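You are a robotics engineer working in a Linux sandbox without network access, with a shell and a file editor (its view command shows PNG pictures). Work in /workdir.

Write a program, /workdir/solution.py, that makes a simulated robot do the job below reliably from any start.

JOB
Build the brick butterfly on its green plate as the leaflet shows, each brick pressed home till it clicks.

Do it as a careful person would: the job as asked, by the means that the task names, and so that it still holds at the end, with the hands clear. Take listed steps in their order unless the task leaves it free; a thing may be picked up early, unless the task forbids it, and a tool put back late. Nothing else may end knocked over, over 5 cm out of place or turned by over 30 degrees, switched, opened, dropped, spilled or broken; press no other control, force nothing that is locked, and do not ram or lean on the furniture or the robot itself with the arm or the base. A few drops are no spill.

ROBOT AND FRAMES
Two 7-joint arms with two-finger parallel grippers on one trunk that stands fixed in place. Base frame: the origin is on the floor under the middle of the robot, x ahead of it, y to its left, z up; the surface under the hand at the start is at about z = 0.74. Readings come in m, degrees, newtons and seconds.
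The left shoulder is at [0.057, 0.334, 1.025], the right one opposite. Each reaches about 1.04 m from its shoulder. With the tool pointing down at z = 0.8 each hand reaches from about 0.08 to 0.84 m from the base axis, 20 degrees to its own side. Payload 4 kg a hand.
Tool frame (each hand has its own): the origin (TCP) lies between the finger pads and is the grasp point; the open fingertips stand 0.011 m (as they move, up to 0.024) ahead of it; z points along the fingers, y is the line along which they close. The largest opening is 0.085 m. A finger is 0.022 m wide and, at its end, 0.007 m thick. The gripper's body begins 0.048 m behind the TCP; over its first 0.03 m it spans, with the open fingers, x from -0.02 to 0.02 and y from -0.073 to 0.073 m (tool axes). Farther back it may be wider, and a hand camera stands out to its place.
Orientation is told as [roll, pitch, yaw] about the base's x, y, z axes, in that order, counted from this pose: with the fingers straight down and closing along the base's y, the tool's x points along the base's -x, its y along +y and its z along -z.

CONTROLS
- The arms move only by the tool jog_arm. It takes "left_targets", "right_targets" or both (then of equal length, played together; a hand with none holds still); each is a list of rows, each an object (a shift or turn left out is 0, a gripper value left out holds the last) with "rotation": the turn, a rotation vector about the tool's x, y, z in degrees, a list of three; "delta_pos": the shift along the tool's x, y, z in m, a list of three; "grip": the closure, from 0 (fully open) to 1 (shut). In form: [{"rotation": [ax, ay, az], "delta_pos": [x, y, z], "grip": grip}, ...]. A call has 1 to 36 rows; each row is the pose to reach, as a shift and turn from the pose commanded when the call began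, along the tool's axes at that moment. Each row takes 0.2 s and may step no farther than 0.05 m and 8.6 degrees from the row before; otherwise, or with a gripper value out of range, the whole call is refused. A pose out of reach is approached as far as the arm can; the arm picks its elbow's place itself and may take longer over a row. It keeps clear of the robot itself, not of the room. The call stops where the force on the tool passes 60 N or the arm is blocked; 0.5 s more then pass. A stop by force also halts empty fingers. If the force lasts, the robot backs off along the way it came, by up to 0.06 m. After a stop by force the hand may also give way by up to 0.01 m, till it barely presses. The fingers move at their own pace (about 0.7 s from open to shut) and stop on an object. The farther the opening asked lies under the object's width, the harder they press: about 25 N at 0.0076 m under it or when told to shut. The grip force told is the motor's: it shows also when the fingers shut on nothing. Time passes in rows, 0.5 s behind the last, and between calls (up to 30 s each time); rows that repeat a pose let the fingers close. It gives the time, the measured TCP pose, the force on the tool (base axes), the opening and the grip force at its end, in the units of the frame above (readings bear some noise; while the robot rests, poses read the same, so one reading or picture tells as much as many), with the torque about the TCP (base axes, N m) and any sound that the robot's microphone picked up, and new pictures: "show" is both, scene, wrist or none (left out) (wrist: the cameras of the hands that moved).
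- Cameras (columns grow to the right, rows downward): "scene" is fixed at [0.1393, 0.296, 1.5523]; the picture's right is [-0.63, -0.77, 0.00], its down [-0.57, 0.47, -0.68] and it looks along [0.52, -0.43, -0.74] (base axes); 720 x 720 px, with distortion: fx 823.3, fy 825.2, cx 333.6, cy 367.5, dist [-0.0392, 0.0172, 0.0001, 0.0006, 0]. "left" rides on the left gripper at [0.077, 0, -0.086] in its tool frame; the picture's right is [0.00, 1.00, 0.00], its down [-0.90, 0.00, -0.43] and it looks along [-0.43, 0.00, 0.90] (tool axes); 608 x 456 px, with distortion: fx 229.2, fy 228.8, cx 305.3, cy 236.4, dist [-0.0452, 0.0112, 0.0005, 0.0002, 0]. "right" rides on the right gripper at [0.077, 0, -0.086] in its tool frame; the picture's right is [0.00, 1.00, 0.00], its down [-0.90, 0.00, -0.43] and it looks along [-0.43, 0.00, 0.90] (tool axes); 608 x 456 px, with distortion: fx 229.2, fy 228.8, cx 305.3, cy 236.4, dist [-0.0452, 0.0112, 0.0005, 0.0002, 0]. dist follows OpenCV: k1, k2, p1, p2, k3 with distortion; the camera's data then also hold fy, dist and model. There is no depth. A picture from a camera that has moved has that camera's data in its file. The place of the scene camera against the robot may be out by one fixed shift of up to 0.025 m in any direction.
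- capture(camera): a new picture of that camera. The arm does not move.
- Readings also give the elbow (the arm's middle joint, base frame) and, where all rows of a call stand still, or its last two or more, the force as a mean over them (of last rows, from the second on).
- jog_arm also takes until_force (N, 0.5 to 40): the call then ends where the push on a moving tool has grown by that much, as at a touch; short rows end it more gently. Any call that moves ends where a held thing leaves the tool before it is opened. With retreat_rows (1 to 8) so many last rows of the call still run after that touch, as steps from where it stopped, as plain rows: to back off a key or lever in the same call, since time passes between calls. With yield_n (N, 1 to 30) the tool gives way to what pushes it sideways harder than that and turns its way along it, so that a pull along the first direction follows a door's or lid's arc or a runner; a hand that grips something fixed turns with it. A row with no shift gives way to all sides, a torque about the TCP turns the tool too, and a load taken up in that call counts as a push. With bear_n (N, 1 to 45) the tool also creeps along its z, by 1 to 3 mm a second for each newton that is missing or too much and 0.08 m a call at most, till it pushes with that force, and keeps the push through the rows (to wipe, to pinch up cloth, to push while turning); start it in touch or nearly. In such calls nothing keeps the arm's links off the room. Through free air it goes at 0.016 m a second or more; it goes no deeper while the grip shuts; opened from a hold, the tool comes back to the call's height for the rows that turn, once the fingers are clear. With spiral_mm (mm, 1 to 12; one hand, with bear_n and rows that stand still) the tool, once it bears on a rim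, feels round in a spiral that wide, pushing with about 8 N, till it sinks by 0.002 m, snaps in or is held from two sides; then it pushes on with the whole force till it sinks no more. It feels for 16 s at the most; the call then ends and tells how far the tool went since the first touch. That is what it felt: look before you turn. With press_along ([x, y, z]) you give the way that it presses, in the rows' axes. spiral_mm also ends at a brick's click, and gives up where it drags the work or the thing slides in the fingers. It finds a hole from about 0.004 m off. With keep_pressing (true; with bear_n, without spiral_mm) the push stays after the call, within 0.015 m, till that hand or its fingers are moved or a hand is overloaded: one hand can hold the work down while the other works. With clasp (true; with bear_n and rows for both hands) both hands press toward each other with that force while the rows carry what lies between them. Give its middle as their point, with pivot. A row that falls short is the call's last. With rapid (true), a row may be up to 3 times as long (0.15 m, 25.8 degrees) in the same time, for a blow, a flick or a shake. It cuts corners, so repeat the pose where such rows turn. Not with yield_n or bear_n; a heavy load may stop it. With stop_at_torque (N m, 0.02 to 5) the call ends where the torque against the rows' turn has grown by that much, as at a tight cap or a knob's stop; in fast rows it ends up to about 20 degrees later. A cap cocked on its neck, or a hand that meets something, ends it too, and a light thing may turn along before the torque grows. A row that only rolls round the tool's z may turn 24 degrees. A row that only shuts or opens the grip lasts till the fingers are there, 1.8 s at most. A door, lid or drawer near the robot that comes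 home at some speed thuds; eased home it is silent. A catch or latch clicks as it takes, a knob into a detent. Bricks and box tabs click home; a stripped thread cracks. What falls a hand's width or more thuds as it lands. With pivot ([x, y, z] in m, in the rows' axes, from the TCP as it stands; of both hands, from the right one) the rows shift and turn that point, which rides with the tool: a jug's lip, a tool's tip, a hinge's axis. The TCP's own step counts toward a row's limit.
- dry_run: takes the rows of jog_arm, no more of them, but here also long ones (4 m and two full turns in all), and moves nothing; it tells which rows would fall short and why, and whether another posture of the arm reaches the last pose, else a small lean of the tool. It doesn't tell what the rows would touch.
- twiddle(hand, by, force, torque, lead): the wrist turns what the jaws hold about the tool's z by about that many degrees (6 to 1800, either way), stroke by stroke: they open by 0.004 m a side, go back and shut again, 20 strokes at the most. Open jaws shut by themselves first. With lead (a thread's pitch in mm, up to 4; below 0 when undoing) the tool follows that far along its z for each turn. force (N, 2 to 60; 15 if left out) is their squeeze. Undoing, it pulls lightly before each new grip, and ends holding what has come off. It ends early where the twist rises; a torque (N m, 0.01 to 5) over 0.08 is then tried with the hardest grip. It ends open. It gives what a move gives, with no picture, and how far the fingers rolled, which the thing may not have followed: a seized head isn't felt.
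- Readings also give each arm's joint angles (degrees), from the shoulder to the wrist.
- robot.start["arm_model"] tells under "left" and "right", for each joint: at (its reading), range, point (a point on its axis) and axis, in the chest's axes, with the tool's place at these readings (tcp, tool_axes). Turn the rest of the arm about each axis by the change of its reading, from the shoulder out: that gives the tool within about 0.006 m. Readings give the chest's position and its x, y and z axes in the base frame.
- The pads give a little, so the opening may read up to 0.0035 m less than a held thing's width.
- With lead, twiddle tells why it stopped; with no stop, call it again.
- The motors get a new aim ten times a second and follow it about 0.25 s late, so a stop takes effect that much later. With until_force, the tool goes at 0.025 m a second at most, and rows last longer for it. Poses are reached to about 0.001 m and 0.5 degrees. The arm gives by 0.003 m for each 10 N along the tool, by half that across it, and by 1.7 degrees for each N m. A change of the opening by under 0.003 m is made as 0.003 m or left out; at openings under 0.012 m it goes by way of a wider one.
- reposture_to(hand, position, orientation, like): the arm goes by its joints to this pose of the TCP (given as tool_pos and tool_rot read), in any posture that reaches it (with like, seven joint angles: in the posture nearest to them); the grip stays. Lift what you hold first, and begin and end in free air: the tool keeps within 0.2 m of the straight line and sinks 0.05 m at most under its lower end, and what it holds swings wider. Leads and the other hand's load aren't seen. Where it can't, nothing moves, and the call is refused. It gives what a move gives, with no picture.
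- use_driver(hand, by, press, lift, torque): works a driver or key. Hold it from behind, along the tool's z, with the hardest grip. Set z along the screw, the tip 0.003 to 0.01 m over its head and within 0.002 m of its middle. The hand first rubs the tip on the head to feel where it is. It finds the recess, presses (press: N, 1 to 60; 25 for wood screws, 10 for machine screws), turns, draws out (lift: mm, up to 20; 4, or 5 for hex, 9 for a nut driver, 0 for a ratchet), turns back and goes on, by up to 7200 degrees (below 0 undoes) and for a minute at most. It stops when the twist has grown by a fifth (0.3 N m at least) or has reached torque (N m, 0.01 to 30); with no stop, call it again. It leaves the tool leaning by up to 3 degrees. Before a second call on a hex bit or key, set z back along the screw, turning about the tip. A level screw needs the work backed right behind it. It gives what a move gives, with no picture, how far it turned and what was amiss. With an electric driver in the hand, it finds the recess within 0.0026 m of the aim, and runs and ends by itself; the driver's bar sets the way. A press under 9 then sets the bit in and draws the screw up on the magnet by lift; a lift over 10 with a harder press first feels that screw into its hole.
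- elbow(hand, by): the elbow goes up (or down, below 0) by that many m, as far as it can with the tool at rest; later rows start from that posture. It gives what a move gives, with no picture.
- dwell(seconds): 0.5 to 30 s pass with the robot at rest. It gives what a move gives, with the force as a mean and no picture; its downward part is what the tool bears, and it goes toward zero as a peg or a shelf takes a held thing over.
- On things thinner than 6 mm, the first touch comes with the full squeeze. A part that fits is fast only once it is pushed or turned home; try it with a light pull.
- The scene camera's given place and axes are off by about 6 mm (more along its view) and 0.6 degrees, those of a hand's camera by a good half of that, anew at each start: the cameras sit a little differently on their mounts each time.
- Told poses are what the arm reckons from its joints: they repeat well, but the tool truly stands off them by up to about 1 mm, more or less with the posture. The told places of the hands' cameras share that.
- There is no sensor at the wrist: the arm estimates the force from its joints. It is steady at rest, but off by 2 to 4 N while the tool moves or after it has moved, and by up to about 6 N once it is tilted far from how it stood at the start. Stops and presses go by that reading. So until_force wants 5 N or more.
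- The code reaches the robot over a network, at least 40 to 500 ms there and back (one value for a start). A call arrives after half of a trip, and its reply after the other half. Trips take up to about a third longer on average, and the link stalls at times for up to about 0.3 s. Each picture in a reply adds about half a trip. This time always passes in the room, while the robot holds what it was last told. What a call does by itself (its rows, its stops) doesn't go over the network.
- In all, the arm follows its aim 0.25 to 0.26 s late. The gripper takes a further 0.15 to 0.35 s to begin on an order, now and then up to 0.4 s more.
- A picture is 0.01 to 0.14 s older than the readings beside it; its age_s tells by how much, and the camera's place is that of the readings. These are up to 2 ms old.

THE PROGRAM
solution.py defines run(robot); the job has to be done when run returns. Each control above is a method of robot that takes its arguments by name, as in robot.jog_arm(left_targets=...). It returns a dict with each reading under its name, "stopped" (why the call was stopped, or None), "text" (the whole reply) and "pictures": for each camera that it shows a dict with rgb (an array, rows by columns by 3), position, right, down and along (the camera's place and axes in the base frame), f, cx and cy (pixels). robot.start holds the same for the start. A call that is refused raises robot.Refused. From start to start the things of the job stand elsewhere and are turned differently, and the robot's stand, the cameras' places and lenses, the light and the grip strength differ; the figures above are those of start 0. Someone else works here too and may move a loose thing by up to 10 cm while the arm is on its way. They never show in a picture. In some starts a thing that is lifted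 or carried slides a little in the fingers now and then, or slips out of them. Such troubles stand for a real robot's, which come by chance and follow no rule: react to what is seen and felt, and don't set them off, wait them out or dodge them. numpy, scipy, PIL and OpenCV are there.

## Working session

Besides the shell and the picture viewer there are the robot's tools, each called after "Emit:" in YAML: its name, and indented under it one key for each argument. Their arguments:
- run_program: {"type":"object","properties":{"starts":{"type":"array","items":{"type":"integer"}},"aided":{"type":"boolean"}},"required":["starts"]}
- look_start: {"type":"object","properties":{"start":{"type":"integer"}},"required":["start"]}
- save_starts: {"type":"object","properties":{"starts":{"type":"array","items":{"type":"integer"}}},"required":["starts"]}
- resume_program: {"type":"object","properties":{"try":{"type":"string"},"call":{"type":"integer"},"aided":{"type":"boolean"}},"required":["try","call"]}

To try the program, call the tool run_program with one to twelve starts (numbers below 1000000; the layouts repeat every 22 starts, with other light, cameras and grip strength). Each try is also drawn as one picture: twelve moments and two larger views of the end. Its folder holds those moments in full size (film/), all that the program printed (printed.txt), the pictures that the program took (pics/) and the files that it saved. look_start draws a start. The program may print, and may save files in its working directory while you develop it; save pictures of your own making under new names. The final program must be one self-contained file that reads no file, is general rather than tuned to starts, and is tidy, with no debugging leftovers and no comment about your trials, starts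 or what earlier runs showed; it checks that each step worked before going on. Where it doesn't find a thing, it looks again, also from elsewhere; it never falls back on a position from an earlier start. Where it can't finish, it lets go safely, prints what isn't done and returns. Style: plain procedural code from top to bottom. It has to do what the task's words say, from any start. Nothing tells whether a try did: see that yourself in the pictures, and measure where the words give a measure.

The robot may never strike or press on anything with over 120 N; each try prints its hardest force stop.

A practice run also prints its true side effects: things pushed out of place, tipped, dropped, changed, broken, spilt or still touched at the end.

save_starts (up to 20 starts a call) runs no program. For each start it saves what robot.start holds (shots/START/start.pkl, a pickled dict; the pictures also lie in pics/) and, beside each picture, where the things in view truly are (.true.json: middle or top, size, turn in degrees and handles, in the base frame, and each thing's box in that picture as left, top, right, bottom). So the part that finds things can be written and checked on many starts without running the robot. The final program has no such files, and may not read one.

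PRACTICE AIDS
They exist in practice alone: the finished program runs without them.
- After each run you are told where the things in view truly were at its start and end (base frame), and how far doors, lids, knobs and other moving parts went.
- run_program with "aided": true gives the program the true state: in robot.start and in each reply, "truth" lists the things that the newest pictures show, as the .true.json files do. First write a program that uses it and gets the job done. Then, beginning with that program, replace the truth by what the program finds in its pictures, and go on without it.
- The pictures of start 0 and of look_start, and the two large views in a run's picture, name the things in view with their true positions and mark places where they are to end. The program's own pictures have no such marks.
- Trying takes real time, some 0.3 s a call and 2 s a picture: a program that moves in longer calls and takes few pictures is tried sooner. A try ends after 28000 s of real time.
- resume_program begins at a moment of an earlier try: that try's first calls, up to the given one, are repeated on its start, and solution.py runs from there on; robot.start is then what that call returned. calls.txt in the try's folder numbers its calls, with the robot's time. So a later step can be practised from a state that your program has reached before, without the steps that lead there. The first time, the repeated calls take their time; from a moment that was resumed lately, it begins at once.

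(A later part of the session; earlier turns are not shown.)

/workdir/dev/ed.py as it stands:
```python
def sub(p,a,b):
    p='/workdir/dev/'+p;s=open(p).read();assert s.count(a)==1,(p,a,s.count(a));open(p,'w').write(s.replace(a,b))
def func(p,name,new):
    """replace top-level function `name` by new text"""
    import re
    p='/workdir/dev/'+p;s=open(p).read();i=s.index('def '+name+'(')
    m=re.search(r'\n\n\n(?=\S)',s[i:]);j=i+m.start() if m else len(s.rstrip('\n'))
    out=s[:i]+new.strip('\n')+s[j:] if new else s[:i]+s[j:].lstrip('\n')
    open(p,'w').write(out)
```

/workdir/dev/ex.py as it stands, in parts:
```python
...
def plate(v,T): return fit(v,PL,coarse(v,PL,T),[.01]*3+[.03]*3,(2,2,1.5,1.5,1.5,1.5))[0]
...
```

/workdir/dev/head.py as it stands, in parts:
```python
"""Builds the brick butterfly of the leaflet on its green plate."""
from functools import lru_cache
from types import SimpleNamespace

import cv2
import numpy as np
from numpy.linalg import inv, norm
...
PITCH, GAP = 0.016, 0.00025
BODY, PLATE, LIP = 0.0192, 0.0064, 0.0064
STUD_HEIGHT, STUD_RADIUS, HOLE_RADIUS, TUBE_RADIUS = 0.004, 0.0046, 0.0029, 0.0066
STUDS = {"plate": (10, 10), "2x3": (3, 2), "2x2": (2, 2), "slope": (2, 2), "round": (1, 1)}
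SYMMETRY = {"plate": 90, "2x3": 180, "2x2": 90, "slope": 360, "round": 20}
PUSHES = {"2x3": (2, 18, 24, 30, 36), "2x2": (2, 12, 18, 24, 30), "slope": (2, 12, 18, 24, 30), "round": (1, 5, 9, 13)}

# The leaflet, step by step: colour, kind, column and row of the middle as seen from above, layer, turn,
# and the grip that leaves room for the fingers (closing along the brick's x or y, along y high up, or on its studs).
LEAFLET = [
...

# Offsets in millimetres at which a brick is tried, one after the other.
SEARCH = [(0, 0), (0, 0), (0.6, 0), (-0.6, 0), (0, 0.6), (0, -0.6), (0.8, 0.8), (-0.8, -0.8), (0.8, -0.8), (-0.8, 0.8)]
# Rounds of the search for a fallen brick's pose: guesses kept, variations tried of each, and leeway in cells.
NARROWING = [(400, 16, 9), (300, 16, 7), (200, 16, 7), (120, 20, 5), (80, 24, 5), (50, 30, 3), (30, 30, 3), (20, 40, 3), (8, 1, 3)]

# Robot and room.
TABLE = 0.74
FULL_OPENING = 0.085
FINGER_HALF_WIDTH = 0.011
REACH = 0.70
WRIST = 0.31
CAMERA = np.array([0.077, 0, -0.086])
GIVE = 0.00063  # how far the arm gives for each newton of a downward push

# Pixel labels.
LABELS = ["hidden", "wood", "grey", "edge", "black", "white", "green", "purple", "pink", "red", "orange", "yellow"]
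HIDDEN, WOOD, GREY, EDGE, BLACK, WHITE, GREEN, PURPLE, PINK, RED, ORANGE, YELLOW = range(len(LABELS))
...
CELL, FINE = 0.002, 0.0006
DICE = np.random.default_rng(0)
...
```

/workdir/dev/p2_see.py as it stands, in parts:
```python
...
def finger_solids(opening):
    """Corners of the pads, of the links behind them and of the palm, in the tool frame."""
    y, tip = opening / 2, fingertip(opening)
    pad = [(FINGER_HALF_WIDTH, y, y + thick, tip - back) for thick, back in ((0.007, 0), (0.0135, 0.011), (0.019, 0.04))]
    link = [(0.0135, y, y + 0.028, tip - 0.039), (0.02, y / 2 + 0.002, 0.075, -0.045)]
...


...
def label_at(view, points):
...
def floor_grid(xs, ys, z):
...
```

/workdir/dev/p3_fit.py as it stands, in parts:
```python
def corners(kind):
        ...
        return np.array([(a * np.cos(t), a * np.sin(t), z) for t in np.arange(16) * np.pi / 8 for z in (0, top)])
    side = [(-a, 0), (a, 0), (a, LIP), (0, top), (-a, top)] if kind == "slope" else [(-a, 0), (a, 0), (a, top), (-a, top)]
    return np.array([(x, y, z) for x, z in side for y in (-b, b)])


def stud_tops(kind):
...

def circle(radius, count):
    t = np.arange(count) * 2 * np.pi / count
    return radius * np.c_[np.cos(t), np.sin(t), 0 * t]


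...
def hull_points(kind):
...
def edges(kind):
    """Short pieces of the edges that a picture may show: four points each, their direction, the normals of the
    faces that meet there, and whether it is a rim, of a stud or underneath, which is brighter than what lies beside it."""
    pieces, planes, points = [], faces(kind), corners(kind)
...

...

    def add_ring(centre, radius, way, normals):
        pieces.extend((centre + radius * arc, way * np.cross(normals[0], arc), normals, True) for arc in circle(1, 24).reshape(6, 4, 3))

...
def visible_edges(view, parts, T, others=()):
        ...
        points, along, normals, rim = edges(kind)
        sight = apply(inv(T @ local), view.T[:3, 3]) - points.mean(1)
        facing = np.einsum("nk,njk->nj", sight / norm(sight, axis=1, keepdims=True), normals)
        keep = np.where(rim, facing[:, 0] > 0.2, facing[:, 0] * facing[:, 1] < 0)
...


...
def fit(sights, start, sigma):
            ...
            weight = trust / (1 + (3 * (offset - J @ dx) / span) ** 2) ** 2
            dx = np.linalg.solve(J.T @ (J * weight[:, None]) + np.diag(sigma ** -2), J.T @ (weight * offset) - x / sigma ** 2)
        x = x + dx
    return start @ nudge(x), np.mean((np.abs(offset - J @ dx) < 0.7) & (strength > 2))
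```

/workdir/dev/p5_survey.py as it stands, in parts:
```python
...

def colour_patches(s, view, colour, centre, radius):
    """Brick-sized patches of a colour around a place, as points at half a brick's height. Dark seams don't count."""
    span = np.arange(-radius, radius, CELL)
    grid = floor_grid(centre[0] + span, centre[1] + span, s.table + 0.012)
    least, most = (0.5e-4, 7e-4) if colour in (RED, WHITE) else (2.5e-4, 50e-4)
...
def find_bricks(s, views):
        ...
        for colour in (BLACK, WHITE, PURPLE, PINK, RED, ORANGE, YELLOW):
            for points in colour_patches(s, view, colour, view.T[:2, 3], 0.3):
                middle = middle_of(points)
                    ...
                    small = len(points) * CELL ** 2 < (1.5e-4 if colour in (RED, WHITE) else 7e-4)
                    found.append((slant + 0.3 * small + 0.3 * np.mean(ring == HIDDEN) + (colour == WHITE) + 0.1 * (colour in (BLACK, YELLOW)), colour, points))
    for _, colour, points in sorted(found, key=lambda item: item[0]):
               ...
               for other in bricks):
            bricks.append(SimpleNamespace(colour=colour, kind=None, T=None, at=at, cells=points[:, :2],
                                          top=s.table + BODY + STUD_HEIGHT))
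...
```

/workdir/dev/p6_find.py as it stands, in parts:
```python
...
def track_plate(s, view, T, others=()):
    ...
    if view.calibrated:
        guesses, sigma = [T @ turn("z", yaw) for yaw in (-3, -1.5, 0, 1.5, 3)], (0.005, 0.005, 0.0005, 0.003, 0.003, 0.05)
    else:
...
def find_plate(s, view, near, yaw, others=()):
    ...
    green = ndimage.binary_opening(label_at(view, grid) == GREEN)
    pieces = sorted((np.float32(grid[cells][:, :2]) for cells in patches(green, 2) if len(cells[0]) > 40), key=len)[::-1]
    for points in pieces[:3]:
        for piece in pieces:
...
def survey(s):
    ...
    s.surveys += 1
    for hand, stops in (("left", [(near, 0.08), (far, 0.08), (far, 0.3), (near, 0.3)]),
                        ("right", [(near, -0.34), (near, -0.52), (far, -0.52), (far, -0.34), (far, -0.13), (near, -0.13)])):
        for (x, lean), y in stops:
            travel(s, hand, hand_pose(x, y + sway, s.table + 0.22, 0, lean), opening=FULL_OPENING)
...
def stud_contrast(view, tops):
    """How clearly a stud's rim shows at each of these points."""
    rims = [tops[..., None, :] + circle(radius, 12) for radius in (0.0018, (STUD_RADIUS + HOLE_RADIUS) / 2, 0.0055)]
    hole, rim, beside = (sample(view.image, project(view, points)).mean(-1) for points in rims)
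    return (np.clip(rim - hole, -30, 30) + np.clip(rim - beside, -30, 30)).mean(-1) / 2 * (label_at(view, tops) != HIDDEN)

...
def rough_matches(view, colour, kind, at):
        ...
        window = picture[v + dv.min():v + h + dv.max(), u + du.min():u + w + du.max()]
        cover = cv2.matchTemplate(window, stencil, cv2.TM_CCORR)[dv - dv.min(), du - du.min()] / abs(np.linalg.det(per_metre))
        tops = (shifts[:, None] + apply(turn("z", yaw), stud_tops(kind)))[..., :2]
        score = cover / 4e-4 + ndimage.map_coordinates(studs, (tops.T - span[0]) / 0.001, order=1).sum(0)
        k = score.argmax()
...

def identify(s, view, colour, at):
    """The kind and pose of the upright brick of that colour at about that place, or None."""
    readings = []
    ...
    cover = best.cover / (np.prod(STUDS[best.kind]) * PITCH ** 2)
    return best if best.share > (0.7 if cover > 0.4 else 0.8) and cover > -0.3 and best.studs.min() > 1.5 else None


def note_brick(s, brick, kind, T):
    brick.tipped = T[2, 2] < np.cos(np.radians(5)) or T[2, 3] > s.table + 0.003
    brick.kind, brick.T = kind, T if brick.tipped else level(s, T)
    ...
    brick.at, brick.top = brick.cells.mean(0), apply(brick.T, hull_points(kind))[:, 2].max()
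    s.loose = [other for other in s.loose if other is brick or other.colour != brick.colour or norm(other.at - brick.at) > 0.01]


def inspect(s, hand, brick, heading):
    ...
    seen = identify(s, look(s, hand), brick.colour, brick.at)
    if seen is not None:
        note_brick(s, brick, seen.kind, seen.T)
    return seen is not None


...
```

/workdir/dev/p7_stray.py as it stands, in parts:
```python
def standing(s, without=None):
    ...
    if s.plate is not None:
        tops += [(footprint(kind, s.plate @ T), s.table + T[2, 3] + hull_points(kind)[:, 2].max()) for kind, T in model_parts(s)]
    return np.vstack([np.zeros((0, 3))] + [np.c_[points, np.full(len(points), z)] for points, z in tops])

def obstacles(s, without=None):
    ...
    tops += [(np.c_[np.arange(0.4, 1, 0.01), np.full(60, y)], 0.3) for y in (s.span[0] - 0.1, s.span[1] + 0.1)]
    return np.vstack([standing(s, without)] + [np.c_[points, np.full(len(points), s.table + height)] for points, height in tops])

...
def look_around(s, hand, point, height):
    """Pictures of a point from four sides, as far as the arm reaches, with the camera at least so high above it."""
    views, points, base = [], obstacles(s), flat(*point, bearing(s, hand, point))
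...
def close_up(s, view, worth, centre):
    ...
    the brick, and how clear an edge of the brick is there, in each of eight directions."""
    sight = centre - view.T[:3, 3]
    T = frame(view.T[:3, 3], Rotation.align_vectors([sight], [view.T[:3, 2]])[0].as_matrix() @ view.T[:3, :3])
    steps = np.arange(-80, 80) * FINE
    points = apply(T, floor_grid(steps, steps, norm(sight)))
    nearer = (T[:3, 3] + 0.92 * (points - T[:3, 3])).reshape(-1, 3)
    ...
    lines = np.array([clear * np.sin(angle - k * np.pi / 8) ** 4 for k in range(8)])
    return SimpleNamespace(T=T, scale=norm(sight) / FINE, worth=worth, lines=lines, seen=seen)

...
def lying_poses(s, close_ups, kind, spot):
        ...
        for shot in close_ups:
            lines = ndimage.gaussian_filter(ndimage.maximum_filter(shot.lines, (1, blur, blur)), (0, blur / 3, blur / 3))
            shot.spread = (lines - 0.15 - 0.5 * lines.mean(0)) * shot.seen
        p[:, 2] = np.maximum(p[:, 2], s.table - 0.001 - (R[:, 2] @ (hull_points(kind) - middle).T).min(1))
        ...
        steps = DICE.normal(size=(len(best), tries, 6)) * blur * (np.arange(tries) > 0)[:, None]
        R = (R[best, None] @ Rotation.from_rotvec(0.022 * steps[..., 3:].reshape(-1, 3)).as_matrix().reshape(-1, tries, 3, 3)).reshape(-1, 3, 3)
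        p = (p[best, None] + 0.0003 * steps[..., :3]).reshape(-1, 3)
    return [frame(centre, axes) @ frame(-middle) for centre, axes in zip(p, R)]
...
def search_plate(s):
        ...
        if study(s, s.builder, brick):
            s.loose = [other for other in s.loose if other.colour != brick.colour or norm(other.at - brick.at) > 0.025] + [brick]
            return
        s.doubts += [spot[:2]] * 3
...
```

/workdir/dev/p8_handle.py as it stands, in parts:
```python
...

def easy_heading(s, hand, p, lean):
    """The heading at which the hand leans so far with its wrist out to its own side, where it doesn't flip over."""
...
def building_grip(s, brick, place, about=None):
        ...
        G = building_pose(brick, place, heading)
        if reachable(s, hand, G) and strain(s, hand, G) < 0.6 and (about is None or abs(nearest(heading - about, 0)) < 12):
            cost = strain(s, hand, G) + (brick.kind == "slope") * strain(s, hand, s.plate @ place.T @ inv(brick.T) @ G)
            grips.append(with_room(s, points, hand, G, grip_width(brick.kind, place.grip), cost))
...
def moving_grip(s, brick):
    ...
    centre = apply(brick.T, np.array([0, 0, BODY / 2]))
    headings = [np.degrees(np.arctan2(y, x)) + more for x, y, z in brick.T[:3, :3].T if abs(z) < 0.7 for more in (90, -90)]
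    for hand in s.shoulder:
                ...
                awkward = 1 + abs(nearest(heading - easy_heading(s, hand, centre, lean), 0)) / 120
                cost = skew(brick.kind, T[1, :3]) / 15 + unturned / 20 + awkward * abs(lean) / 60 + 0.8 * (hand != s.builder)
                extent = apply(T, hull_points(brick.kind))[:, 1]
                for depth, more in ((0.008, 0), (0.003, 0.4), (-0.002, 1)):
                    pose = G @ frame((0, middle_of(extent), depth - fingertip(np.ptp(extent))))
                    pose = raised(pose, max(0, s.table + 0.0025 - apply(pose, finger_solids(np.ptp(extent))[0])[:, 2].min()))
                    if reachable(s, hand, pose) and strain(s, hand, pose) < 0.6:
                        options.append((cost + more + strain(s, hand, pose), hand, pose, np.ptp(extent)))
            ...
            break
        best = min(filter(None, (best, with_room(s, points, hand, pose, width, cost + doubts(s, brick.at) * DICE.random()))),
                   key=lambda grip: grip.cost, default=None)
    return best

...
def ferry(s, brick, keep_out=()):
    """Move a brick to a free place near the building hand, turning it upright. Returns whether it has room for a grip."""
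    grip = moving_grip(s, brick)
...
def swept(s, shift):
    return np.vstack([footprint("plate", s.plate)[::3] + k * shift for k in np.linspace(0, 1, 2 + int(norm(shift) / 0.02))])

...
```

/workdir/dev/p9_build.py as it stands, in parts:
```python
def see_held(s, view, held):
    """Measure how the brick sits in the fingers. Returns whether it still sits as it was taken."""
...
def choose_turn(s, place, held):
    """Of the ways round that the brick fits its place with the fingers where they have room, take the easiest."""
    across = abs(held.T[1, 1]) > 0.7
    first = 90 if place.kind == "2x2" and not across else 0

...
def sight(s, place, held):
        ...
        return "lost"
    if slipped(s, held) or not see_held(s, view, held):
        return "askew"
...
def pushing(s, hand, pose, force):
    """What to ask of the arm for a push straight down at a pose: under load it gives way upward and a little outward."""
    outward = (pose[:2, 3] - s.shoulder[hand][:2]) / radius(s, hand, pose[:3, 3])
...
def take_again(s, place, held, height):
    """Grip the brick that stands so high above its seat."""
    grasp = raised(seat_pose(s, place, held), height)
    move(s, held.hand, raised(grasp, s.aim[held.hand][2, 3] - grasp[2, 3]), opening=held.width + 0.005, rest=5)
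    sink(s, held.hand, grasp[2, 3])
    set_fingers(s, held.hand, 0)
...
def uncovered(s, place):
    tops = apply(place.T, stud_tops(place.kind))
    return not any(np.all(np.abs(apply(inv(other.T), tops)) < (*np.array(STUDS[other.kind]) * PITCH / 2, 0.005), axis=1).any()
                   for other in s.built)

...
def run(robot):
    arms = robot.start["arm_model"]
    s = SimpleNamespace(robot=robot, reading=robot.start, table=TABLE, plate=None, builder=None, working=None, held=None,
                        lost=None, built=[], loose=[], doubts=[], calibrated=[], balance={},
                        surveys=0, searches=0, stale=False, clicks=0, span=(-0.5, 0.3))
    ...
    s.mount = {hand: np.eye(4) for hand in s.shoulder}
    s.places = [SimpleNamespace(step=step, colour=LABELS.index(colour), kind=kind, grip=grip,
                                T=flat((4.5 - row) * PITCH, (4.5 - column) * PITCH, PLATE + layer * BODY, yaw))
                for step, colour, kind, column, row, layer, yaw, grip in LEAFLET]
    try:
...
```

View /workdir/v/a.png

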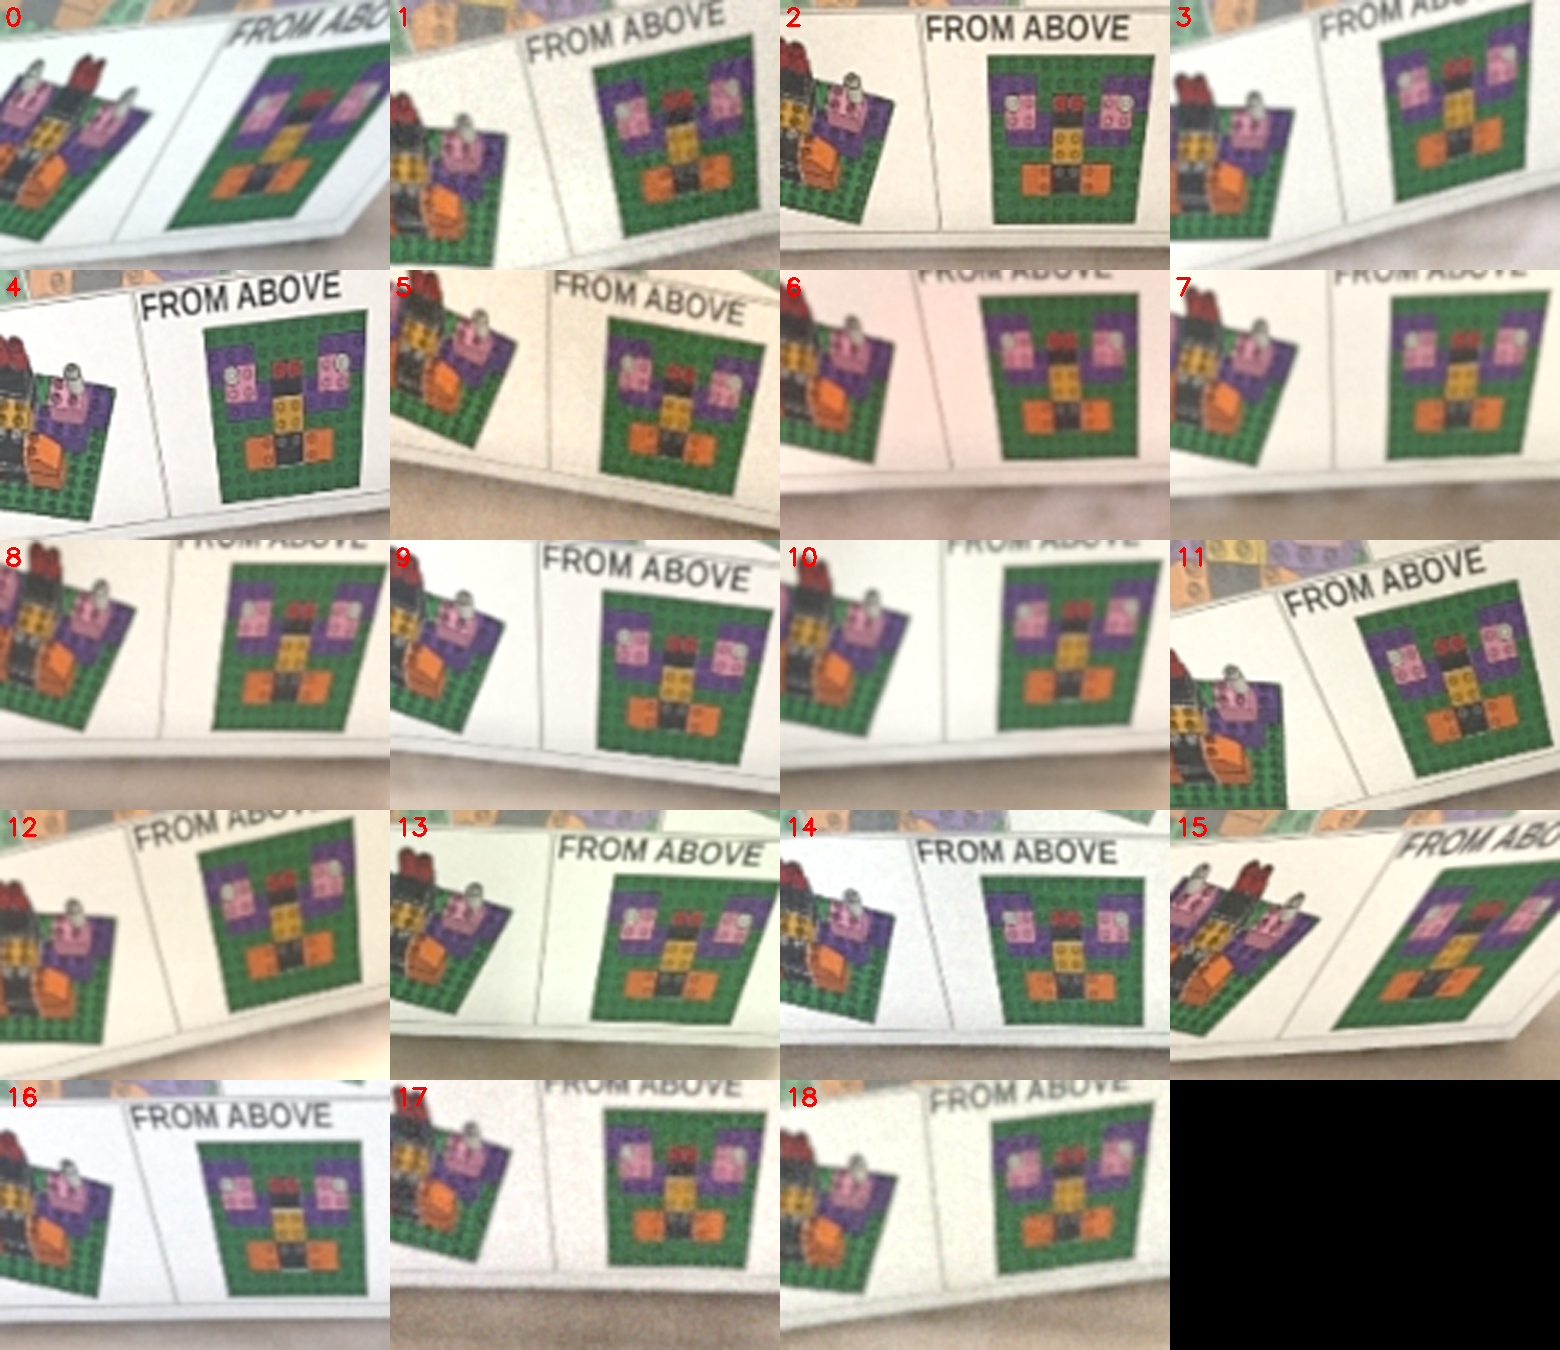

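```bash
cd /workdir && cat > dev/tries.py <<'E'
import sys,glob,re,collections
tot=collections.Counter();n=0
for run in sys.argv[1:]:
  for d in sorted(glob.glob(f'/workdir/runs/{run}_*')):
    n+=1
    for part in open(d+'/out.txt').read().split('===== ')[1:]:
        k=int(part.split()[0]);ev=[]
        for l in part.split('\n'):
            if 'PRESS' in l: ev.append(re.search(r'h (\S+) (\w+)',l).expand(r'\1')+('C' if 'CLICK' in l else ''))
            if 'ON TOP' in l: ev.append('T'+l.split('ON TOP ')[1].replace(' 0','C').replace(' -1',''))
            if 'result' in l and 'None' not in l: ev.append(l.split('result ')[1])
            if 'pop' in l: ev.append('POP')
        tot[k]+=len(ev)-1
        if len(ev)>2: print(d.split('/')[-1],k,part.split('\n')[0][2:].strip(),*ev)
print(n,dict(tot))
E
python dev/tries.py 024
```

```text
024_start31 14 black 2x2 3.1 3.1 3.1 T0.2C
024_start31 15 white round 4.2 4.0 4.1 askew -0.2C
024_start33 18 red round 4.7 3.6 3.7 -0.5C
024_start35 12 black slope 18.8 18.8 -0.8C
024_start35 13 yellow 2x2 3.6 3.7 3.4 T0.1C
024_start37 15 white round 3.9 askew 0.4C
024_start40 10 pink 2x2 3.9 askew 4.4 0.4C
024_start40 11 pink 2x2 4.4 4.2 4.2 0.2C
024_start40 13 yellow 2x2 4.5 4.1 3.9 T4.0 0.3C POP T0.3C
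024_start50 2 purple 2x3 4.2 moved 4.0 0.0C
024_start50 12 black slope 20.3 20.5 4.8 4.3 4.0 askew 19.9 0.9C
024_start50 13 yellow 2x2 3.8 3.5 3.6 T0.4C
024_start55 12 black slope -0.3 T-2.1 T-0.5C
024_start57 15 white round 4.5 4.1 4.0 -0.2C
12 {0: 3, 1: 1, 2: 3, 3: 2, 4: 2, 5: 1, 6: 2, 7: 0, 8: 0, 9: 2, 10: 3, 11: 5, 12: 12, 13: 13, 14: 4, 15: 12, 16: 2, 17: 1, 18: 4, 19: 2}
```

```bash
cd /workdir/dev && python - <<'E'
from ed import *
sub('p6_find.py','''def identify(s, view, colour, at):
    """The kind and pose of the upright brick of that colour at about that place, or None."""''','''def identify(s, view, colour, at):
    """The likeliest kind and pose of an upright brick of that colour at about that place, or None."""''')
sub('p6_find.py','''    return best if best.share > (0.7 if cover > 0.4 else 0.8) and cover > -0.3 and best.studs.min() > 1.5 else None
''','''    best.sure = best.share > (0.7 if cover > 0.4 else 0.8)
    return best if best.share > 0.55 and cover > -0.3 and best.studs.min() > 1.5 else None


def as_before(brick, seen):
    """Whether a new sight of a brick agrees with what was known of it."""
    return (brick.T is not None and seen.kind == brick.kind and norm((seen.T - brick.T)[:3, 3]) < 0.002
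            and abs(nearest(yaw_of(seen.T) - yaw_of(brick.T), 0, SYMMETRY[seen.kind])) < 11)
''')
sub('p6_find.py','''    if seen is not None:
        note_brick(s, brick, seen.kind, seen.T)
    return seen is not None
''','''    if seen is None or not (seen.sure or as_before(brick, seen)):
        return False
    note_brick(s, brick, seen.kind, seen.T)
    return True
''')
E
python build.py final; cd ..; python -m pyflakes solution.py 2>&1 | head; python - <<'E'
import ast,re
src=open('/workdir/solution.py').read();t=ast.parse(src)
names=[n.name for n in t.body if isinstance(n,ast.FunctionDef)]+[x.id for n in t.body if isinstance(n,ast.Assign) for tg in n.targets for x in ast.walk(tg) if isinstance(x,ast.Name)]+[a.asname or a.name for n in t.body if isinstance(n,(ast.Import,ast.ImportFrom)) for a in n.names]
print('once:',[n for n in names if len(re.findall(r'\b'+n+r'\b',src))<2])
for f in t.body:
    if isinstance(f,ast.FunctionDef):
        st={x.id for x in ast.walk(f) if isinstance(x,ast.Name) and isinstance(x.ctx,ast.Store)}|{a.arg for a in f.args.args}
        ld={x.id for x in ast.walk(f) if isinstance(x,ast.Name) and isinstance(x.ctx,ast.Load)}
        if st-ld-{'_'}: print('unused',f.name,st-ld-{'_'})
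        sh=st&set(names)
        if sh: print('shadows',f.name,sh)
L=src.split('\n');print(len(L),sum(len(l)>120 for l in L),sum(len(l)>125 for l in L))
for i,l in enumerate(L):
    if len(l)>120: print(i+1,len(l),l.strip()[:60])
E
```

```text
1645 lines
python3.13: No module named pyflakes
once: ['run']
shadows circle {'radius'}
shadows visible_edges {'sight'}
shadows colour_patches {'radius'}
shadows stud_contrast {'radius'}
shadows close_up {'sight'}
unused see_held {'s'}
shadows choose_turn {'across'}
shadows take_again {'grasp'}
1646 28 11
51 131 NARROWING = [(400, 16, 9), (300, 16, 7), (200, 16, 7), (120,
125 121 pad = [(FINGER_HALF_WIDTH, y, y + thick, tip - back) for thi
219 122 side = [(-a, 0), (a, 0), (a, LIP), (0, top), (-a, top)] if k
249 123 faces that meet there, and whether it is a rim, of a stud or
261 136 pieces.extend((centre + radius * arc, way * np.cross(normals
366 126 dx = np.linalg.solve(J.T @ (J * weight[:, None]) + np.diag(s
604 159 found.append((slant + 0.3 * small + 0.3 * np.mean(ring == HI
664 122 guesses, sigma = [T @ turn("z", yaw) for yaw in (-3, -1.5, 0
684 121 pieces = sorted((np.float32(grid[cells][:, :2]) for cells in
721 124 ("right", [(near, -0.34), (near, -0.52), (far, -0.52), (far,
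742 122 return (np.clip(rim - hole, -30, 30) + np.clip(rim - beside,
770 126 cover = cv2.matchTemplate(window, stencil, cv2.TM_CCORR)[dv 
820 128 s.loose = [other for other in s.loose if other is brick or o
871 129 tops += [(footprint(kind, s.plate @ T), s.table + T[2, 3] + 
880 129 return np.vstack([standing(s, without)] + [np.c_[points, np.
999 121 lines = ndimage.gaussian_filter(ndimage.maximum_filter(shot.
1007 144 R = (R[best, None] @ Rotation.from_rotvec(0.022 * steps[...,
1053 129 s.loose = [other for other in s.loose if other.colour != bri
1096 123 if reachable(s, hand, G) and strain(s, hand, G) < 0.6 and (a
1117 123 headings = [np.degrees(np.arctan2(y, x)) + more for x, y, z 
1125 125 cost = skew(brick.kind, T[1, :3]) / 15 + unturned / 20 + awk
1129 125 pose = raised(pose, max(0, s.table + 0.0025 - apply(pose, fi
1135 125 best = min(filter(None, (best, with_room(s, points, hand, po
1260 122 """Move a brick to a free place near the building hand, turn
1315 124 return np.vstack([footprint("plate", s.plate)[::3] + k * shi
1440 121 """What to ask of the arm for a push straight down at a pose
1541 126 return not any(np.all(np.abs(apply(inv(other.T), tops)) < (*
1626 121 s = SimpleNamespace(robot=robot, reading=robot.start, table=
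```

```bash
cd /workdir/dev && cp -r /workdir/dev /workdir/dev_bak_024 && python - <<'E'
from ed import *
sub('head.py','''NARROWING = [(400, 16, 9), (300, 16, 7), (200, 16, 7), (120, 20, 5), (80, 24, 5), (50, 30, 3), (30, 30, 3), (20, 40, 3), (8, 1, 3)]''','''NARROWING = [(400, 16, 9), (300, 16, 7), (200, 16, 7), (120, 20, 5), (80, 24, 5),
             (50, 30, 3), (30, 30, 3), (20, 40, 3), (8, 1, 3)]''')
sub('head.py','''"""Builds the brick butterfly of the leaflet on its green plate."""''','''"""Builds the brick butterfly of the leaflet on its green plate.

The hand cameras find the plate and the loose bricks. The hand that is nearer to the plate builds; the other one
brings over bricks that lie out of its reach. A brick counts as built in once it has clicked. Poses are 4 x 4
matrices, and all that is known about the scene is handed along in the namespace `s`.
"""''')
sub('head.py','''PUSHES = {"2x3": (2, 18, 24, 30, 36), "2x2": (2, 12, 18, 24, 30), "slope": (2, 12, 18, 24, 30), "round": (1, 5, 9, 13)}

''','''
''')
sub('head.py','''# Offsets in millimetres at which''','''# Pushes in newtons with which a brick is pressed, one after the other, till it clicks.
PUSHES = {"2x3": (2, 18, 24, 30, 36), "2x2": (2, 12, 18, 24, 30), "slope": (2, 12, 18, 24, 30), "round": (1, 5, 9, 13)}

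# Offsets in millimetres at which''')
sub('head.py','''TABLE = 0.74
FULL_OPENING = 0.085
FINGER_HALF_WIDTH = 0.011
REACH = 0.70
WRIST = 0.31
CAMERA = np.array([0.077, 0, -0.086])
''','''TABLE = 0.74  # the table's height till it has been touched
FULL_OPENING = 0.085
FINGER_HALF_WIDTH = 0.011
REACH = 0.70  # from the shoulder to the wrist
WRIST = 0.31  # from the wrist to the TCP
CAMERA = np.array([0.077, 0, -0.086])  # in the tool frame
''')
sub('head.py','''# Pixel labels.''','''# Pixel labels, the colour balance that makes wood look alike in any light, and the cell sizes of rectified pictures.''')
sub('head.py','''# The leaflet, step by step: colour, kind, column and row of the middle as seen from above, layer, turn,
# and the grip''','''# The leaflet: step, colour, kind, column and row of the middle as seen from above, layer, turn,
# and the grip''')
sub('p2_see.py','''    pad = [(FINGER_HALF_WIDTH, y, y + thick, tip - back) for thick, back in ((0.007, 0), (0.0135, 0.011), (0.019, 0.04))]''','''    pad = [(FINGER_HALF_WIDTH, y, y + thick, tip - back)
           for thick, back in ((0.007, 0), (0.0135, 0.011), (0.019, 0.04))]''')
sub('p3_fit.py','''    side = [(-a, 0), (a, 0), (a, LIP), (0, top), (-a, top)] if kind == "slope" else [(-a, 0), (a, 0), (a, top), (-a, top)]
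    return np.array([(x, y, z) for x, z in side for y in (-b, b)])''','''    front = [(a, LIP), (0, top)] if kind == "slope" else [(a, top)]
    return np.array([(x, y, z) for x, z in [(-a, 0), (a, 0), *front, (-a, top)] for y in (-b, b)])''')
sub('p3_fit.py','''    """Short pieces of the edges that a picture may show: four points each, their direction, the normals of the
    faces that meet there, and whether it is a rim, of a stud or underneath, which is brighter than what lies beside it."""''','''    """Short pieces of the edges that a picture may show: four points each, their direction, the normals of the
    faces that meet there, and whether it is a rim (of a stud, or underneath), which is brighter than its sides."""''')
sub('p3_fit.py','''    def add_ring(centre, radius, way, normals):
        pieces.extend((centre + radius * arc, way * np.cross(normals[0], arc), normals, True) for arc in circle(1, 24).reshape(6, 4, 3))''','''    def add_ring(centre, size, way, normals):
        arcs = circle(1, 24).reshape(6, 4, 3)
        pieces.extend((centre + size * arc, way * np.cross(normals[0], arc), normals, True) for arc in arcs)''')
sub('p3_fit.py','''def circle(radius, count):
    t = np.arange(count) * 2 * np.pi / count
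    return radius * np.c_''','''def circle(size, count):
    t = np.arange(count) * 2 * np.pi / count
    return size * np.c_''')
sub('p3_fit.py','''        sight = apply(inv(T @ local), view.T[:3, 3]) - points.mean(1)
        facing = np.einsum("nk,njk->nj", sight / norm(sight, axis=1, keepdims=True), normals)''','''        ray = apply(inv(T @ local), view.T[:3, 3]) - points.mean(1)
        facing = np.einsum("nk,njk->nj", ray / norm(ray, axis=1, keepdims=True), normals)''')
sub('p3_fit.py','''            dx = np.linalg.solve(J.T @ (J * weight[:, None]) + np.diag(sigma ** -2), J.T @ (weight * offset) - x / sigma ** 2)''','''            dx = np.linalg.solve(J.T @ (J * weight[:, None]) + np.diag(sigma ** -2),
                                 J.T @ (weight * offset) - x / sigma ** 2)''')
sub('p5_survey.py','''def colour_patches(s, view, colour, centre, radius):
    """Brick-sized patches of a colour around a place, as points at half a brick's height. Dark seams don't count."""
    span = np.arange(-radius, radius, CELL)
    grid = floor_grid(centre[0] + span, centre[1] + span, s.table + 0.012)''','''def colour_patches(s, view, colour):
    """Brick-sized patches of a colour below the camera, as points at half a brick's height. Dark seams don't count."""
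    span = np.arange(-0.3, 0.3, CELL)
    grid = floor_grid(view.T[0, 3] + span, view.T[1, 3] + span, s.table + 0.012)''')
sub('p5_survey.py','colour_patches(s, view, colour, view.T[:2, 3], 0.3)','colour_patches(s, view, colour)')
sub('p5_survey.py','''                    found.append((slant + 0.3 * small + 0.3 * np.mean(ring == HIDDEN) + (colour == WHITE) + 0.1 * (colour in (BLACK, YELLOW)), colour, points))''','''                    deceptive = {WHITE: 1, BLACK: 0.1, YELLOW: 0.1}.get(colour, 0)
                    found.append((slant + 0.3 * small + 0.3 * np.mean(ring == HIDDEN) + deceptive, colour, points))''')
sub('p6_find.py','''        guesses, sigma = [T @ turn("z", yaw) for yaw in (-3, -1.5, 0, 1.5, 3)], (0.005, 0.005, 0.0005, 0.003, 0.003, 0.05)''','''        guesses = [T @ turn("z", yaw) for yaw in (-3, -1.5, 0, 1.5, 3)]
        sigma = (0.005, 0.005, 0.0005, 0.003, 0.003, 0.05)''')
sub('p6_find.py','''    pieces = sorted((np.float32(grid[cells][:, :2]) for cells in patches(green, 2) if len(cells[0]) > 40), key=len)[::-1]
''','''    pieces = [np.float32(grid[cells][:, :2]) for cells in patches(green, 2) if len(cells[0]) > 40]
    pieces.sort(key=len, reverse=True)
''')
sub('p6_find.py','''    for hand, stops in (("left", [(near, 0.08), (far, 0.08), (far, 0.3), (near, 0.3)]),
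                        ("right", [(near, -0.34), (near, -0.52), (far, -0.52), (far, -0.34), (far, -0.13), (near, -0.13)])):
''','''    tours = {"left": [(near, 0.08), (far, 0.08), (far, 0.3), (near, 0.3)],
             "right": [(near, -0.34), (near, -0.52), (far, -0.52), (far, -0.34), (far, -0.13), (near, -0.13)]}
    for hand, stops in tours.items():
''')
sub('p6_find.py','''    rims = [tops[..., None, :] + circle(radius, 12) for radius in (0.0018, (STUD_RADIUS + HOLE_RADIUS) / 2, 0.0055)]''','''    rims = [tops[..., None, :] + circle(size, 12) for size in (0.0018, (STUD_RADIUS + HOLE_RADIUS) / 2, 0.0055)]''')
sub('p6_find.py','''    return (np.clip(rim - hole, -30, 30) + np.clip(rim - beside, -30, 30)).mean(-1) / 2 * (label_at(view, tops) != HIDDEN)''','''    brighter = np.clip(rim - hole, -30, 30) + np.clip(rim - beside, -30, 30)
    return brighter.mean(-1) / 2 * (label_at(view, tops) != HIDDEN)''')
sub('p6_find.py','''        cover = cv2.matchTemplate(window, stencil, cv2.TM_CCORR)[dv - dv.min(), du - du.min()] / abs(np.linalg.det(per_metre))
''','''        cover = cv2.matchTemplate(window, stencil, cv2.TM_CCORR)[dv - dv.min(), du - du.min()]
        cover = cover / abs(np.linalg.det(per_metre))
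''')
sub('p6_find.py','''def note_brick(s, brick, kind, T):
''','''def strike_doubles(s, brick, within):
    """Strike off what is only another sight of this brick."""
    s.loose = [b for b in s.loose if b is brick or b.colour != brick.colour or norm(b.at - brick.at) > within]


def note_brick(s, brick, kind, T):
''')
sub('p6_find.py','''    s.loose = [other for other in s.loose if other is brick or other.colour != brick.colour or norm(other.at - brick.at) > 0.01]
''','''    strike_doubles(s, brick, 0.01)
''')
sub('p7_stray.py','''            s.loose = [other for other in s.loose if other.colour != brick.colour or norm(other.at - brick.at) > 0.025] + [brick]
''','''            strike_doubles(s, brick, 0.025)
            s.loose.append(brick)
''')
sub('p7_stray.py','''        tops += [(footprint(kind, s.plate @ T), s.table + T[2, 3] + hull_points(kind)[:, 2].max()) for kind, T in model_parts(s)]''','''        tops += [(footprint(kind, s.plate @ T), s.table + T[2, 3] + hull_points(kind)[:, 2].max())
                 for kind, T in model_parts(s)]''')
sub('p7_stray.py','''    return np.vstack([standing(s, without)] + [np.c_[points, np.full(len(points), s.table + height)] for points, height in tops])''','''    limits = [np.c_[points, np.full(len(points), s.table + height)] for points, height in tops]
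    return np.vstack([standing(s, without), *limits])''')
sub('p7_stray.py','''    sight = centre - view.T[:3, 3]
    T = frame(view.T[:3, 3], Rotation.align_vectors([sight], [view.T[:3, 2]])''','''    ray = centre - view.T[:3, 3]
    T = frame(view.T[:3, 3], Rotation.align_vectors([ray], [view.T[:3, 2]])''')
sub('p7_stray.py','floor_grid(steps, steps, norm(sight))','floor_grid(steps, steps, norm(ray))')
sub('p7_stray.py','scale=norm(sight) / FINE','scale=norm(ray) / FINE')
sub('p7_stray.py','''            lines = ndimage.gaussian_filter(ndimage.maximum_filter(shot.lines, (1, blur, blur)), (0, blur / 3, blur / 3))
''','''            lines = ndimage.maximum_filter(shot.lines, (1, blur, blur))
            lines = ndimage.gaussian_filter(lines, (0, blur / 3, blur / 3))
''')
sub('p7_stray.py','''        R = (R[best, None] @ Rotation.from_rotvec(0.022 * steps[..., 3:].reshape(-1, 3)).as_matrix().reshape(-1, tries, 3, 3)).reshape(-1, 3, 3)
''','''        turns = Rotation.from_rotvec(0.022 * steps[..., 3:].reshape(-1, 3)).as_matrix()
        R = (R[best, None] @ turns.reshape(-1, tries, 3, 3)).reshape(-1, 3, 3)
''')
sub('p8_handle.py','''        if reachable(s, hand, G) and strain(s, hand, G) < 0.6 and (about is None or abs(nearest(heading - about, 0)) < 12):
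            cost = strain(s, hand, G) + (brick.kind == "slope") * strain(s, hand, s.plate @ place.T @ inv(brick.T) @ G)''','''        if within_ease(s, hand, G) and (about is None or abs(nearest(heading - about, 0)) < 12):
            cost = strain(s, hand, G) + (brick.kind == "slope") * strain(s, hand, s.plate @ place.T @ inv(brick.T) @ G)'''.replace('within_ease','comfortable'))
sub('p8_handle.py','''def easy_heading(''','''def comfortable(s, hand, G):
    return reachable(s, hand, G) and strain(s, hand, G) < 0.6


def easy_heading(''')
sub('p8_handle.py','''    headings = [np.degrees(np.arctan2(y, x)) + more for x, y, z in brick.T[:3, :3].T if abs(z) < 0.7 for more in (90, -90)]''','''    headings = [np.degrees(np.arctan2(y, x)) + more
                for x, y, z in brick.T[:3, :3].T if abs(z) < 0.7 for more in (90, -90)]''')
sub('p8_handle.py','''                cost = skew(brick.kind, T[1, :3]) / 15 + unturned / 20 + awkward * abs(lean) / 60 + 0.8 * (hand != s.builder)
''','''                cost = (skew(brick.kind, T[1, :3]) / 15 + unturned / 20 + awkward * abs(lean) / 60
                        + 0.8 * (hand != s.builder))
''')
sub('p8_handle.py','''                    pose = raised(pose, max(0, s.table + 0.0025 - apply(pose, finger_solids(np.ptp(extent))[0])[:, 2].min()))
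                    if reachable(s, hand, pose) and strain(s, hand, pose) < 0.6:''','''                    lowest = apply(pose, finger_solids(np.ptp(extent))[0])[:, 2].min()
                    pose = raised(pose, max(0, s.table + 0.0025 - lowest))
                    if comfortable(s, hand, pose):''')
sub('p8_handle.py','''        best = min(filter(None, (best, with_room(s, points, hand, pose, width, cost + doubts(s, brick.at) * DICE.random()))),
                   key=lambda grip: grip.cost, default=None)
''','''        grip = with_room(s, points, hand, pose, width, cost + doubts(s, brick.at) * DICE.random())
        if grip is not None and (best is None or grip.cost < best.cost):
            best = grip
''')
sub('p8_handle.py','''    """Move a brick to a free place near the building hand, turning it upright. Returns whether it has room for a grip."""''','''    """Move a brick to a free place near the building hand, turning it upright. Returns whether a grip was found."""''')
sub('p8_handle.py','''    return np.vstack([footprint("plate", s.plate)[::3] + k * shift for k in np.linspace(0, 1, 2 + int(norm(shift) / 0.02))])''','''    stages = np.linspace(0, 1, 2 + int(norm(shift) / 0.02))
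    return np.vstack([footprint("plate", s.plate)[::3] + k * shift for k in stages])''')
sub('p9_build.py','''    """What to ask of the arm for a push straight down at a pose: under load it gives way upward and a little outward."""''','''    """What to ask of the arm for a push straight down at a pose: under load it gives way up and a little outward."""''')
sub('p9_build.py','''    tops = apply(place.T, stud_tops(place.kind))
    return not any(np.all(np.abs(apply(inv(other.T), tops)) < (*np.array(STUDS[other.kind]) * PITCH / 2, 0.005), axis=1).any()
                   for other in s.built)''','''    """Whether no other brick sits on this one's studs."""
    tops = apply(place.T, stud_tops(place.kind))
    for other in s.built:
        underside = (*np.array(STUDS[other.kind]) * PITCH / 2, 0.005)
        if np.all(np.abs(apply(inv(other.T), tops)) < underside, axis=1).any():
            return False
    return True''')
sub('p9_build.py','''    s = SimpleNamespace(robot=robot, reading=robot.start, table=TABLE, plate=None, builder=None, working=None, held=None,
                        lost=None, built=[], loose=[], doubts=[], calibrated=[], balance={},''','''    s = SimpleNamespace(robot=robot, reading=robot.start, table=TABLE, plate=None, builder=None, working=None,
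                        held=None, lost=None, built=[], loose=[], doubts=[], calibrated=[], balance={},''')
sub('p9_build.py','SimpleNamespace(step=step, colour=','SimpleNamespace(colour=')
sub('p9_build.py','for step, colour, kind, column','for _, colour, kind, column')
sub('p9_build.py','def see_held(s, view, held)','def see_held(view, held)')
sub('p9_build.py','not see_held(s, view, held)','not see_held(view, held)')
sub('p9_build.py','''    across = abs(held.T[1, 1]) > 0.7
    first = 90 if place.kind == "2x2" and not across else 0''','''    first = 90 if place.kind == "2x2" and abs(held.T[1, 1]) < 0.7 else 0''')
sub('p9_build.py','''    grasp = raised(seat_pose(s, place, held), height)
    move(s, held.hand, raised(grasp, s.aim[held.hand][2, 3] - grasp[2, 3]), opening=held.width + 0.005, rest=5)
    sink(s, held.hand, grasp[2, 3])''','''    G = raised(seat_pose(s, place, held), height)
    move(s, held.hand, raised(G, s.aim[held.hand][2, 3] - G[2, 3]), opening=held.width + 0.005, rest=5)
    sink(s, held.hand, G[2, 3])''')
for f,t in dict(p1_geo='Poses',p2_see='Pictures',p3_fit='Shapes of the parts, and fitting them to pictures',p4_move='Moving the hands',p5_survey='Finding things from above',p6_find='Measuring the plate and the upright bricks',p7_stray='Free room, and bricks that have fallen',p8_handle='Handling loose bricks and the plate',p9_build='Building').items():
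    p=f'/workdir/dev/{f}.py';s=open(p).read();open(p,'w').write(f'# ---- {t} ----\n\n'+s)
E
python build.py final; awk 'length>120' ../solution.py; grep -n "dbg\|say(\|mark(\|note(s\|keep(s\|open(\|pickle\|truth" ../solution.py; python build.py; sed -n 1,12p t5.py
```

```text
1702 lines
1764 lines
from off import *
import re,sys
for run in sys.argv[1:]:
    sh=shots(run)
    for l in open(f'/workdir/runs/{run}/out.txt'):
        m=re.match(r'\[(\d+) t\d+\]\s+identify (\w+) \| (\w+) \[(.*?)\] sc \S+ cov (\S+) sh (\S+)',l)
        if not m: continue
        s,v=load(sh[int(m[1])]);col=LABELS.index(m[2]);p=np.array(m[4].split(),float)
        b=min((b for b in s.loose if b.colour==col),key=lambda b:norm(b.at-p[:2]/1000))
        LOUD[0]=False
        r=identify(s,v,col,b.at)
        if r is None or r.kind!=m[3] or norm(r.T[:2,3]*1000-p[:2])>.5 or r.share<.85: print(m[1],m[2],m[3],p,m[6],'->',r and (r.kind,show(r.T)[[0,1,5]].round(1),round(r.share,2),round(r.cover*1e4,1),r.studs.round()))
```

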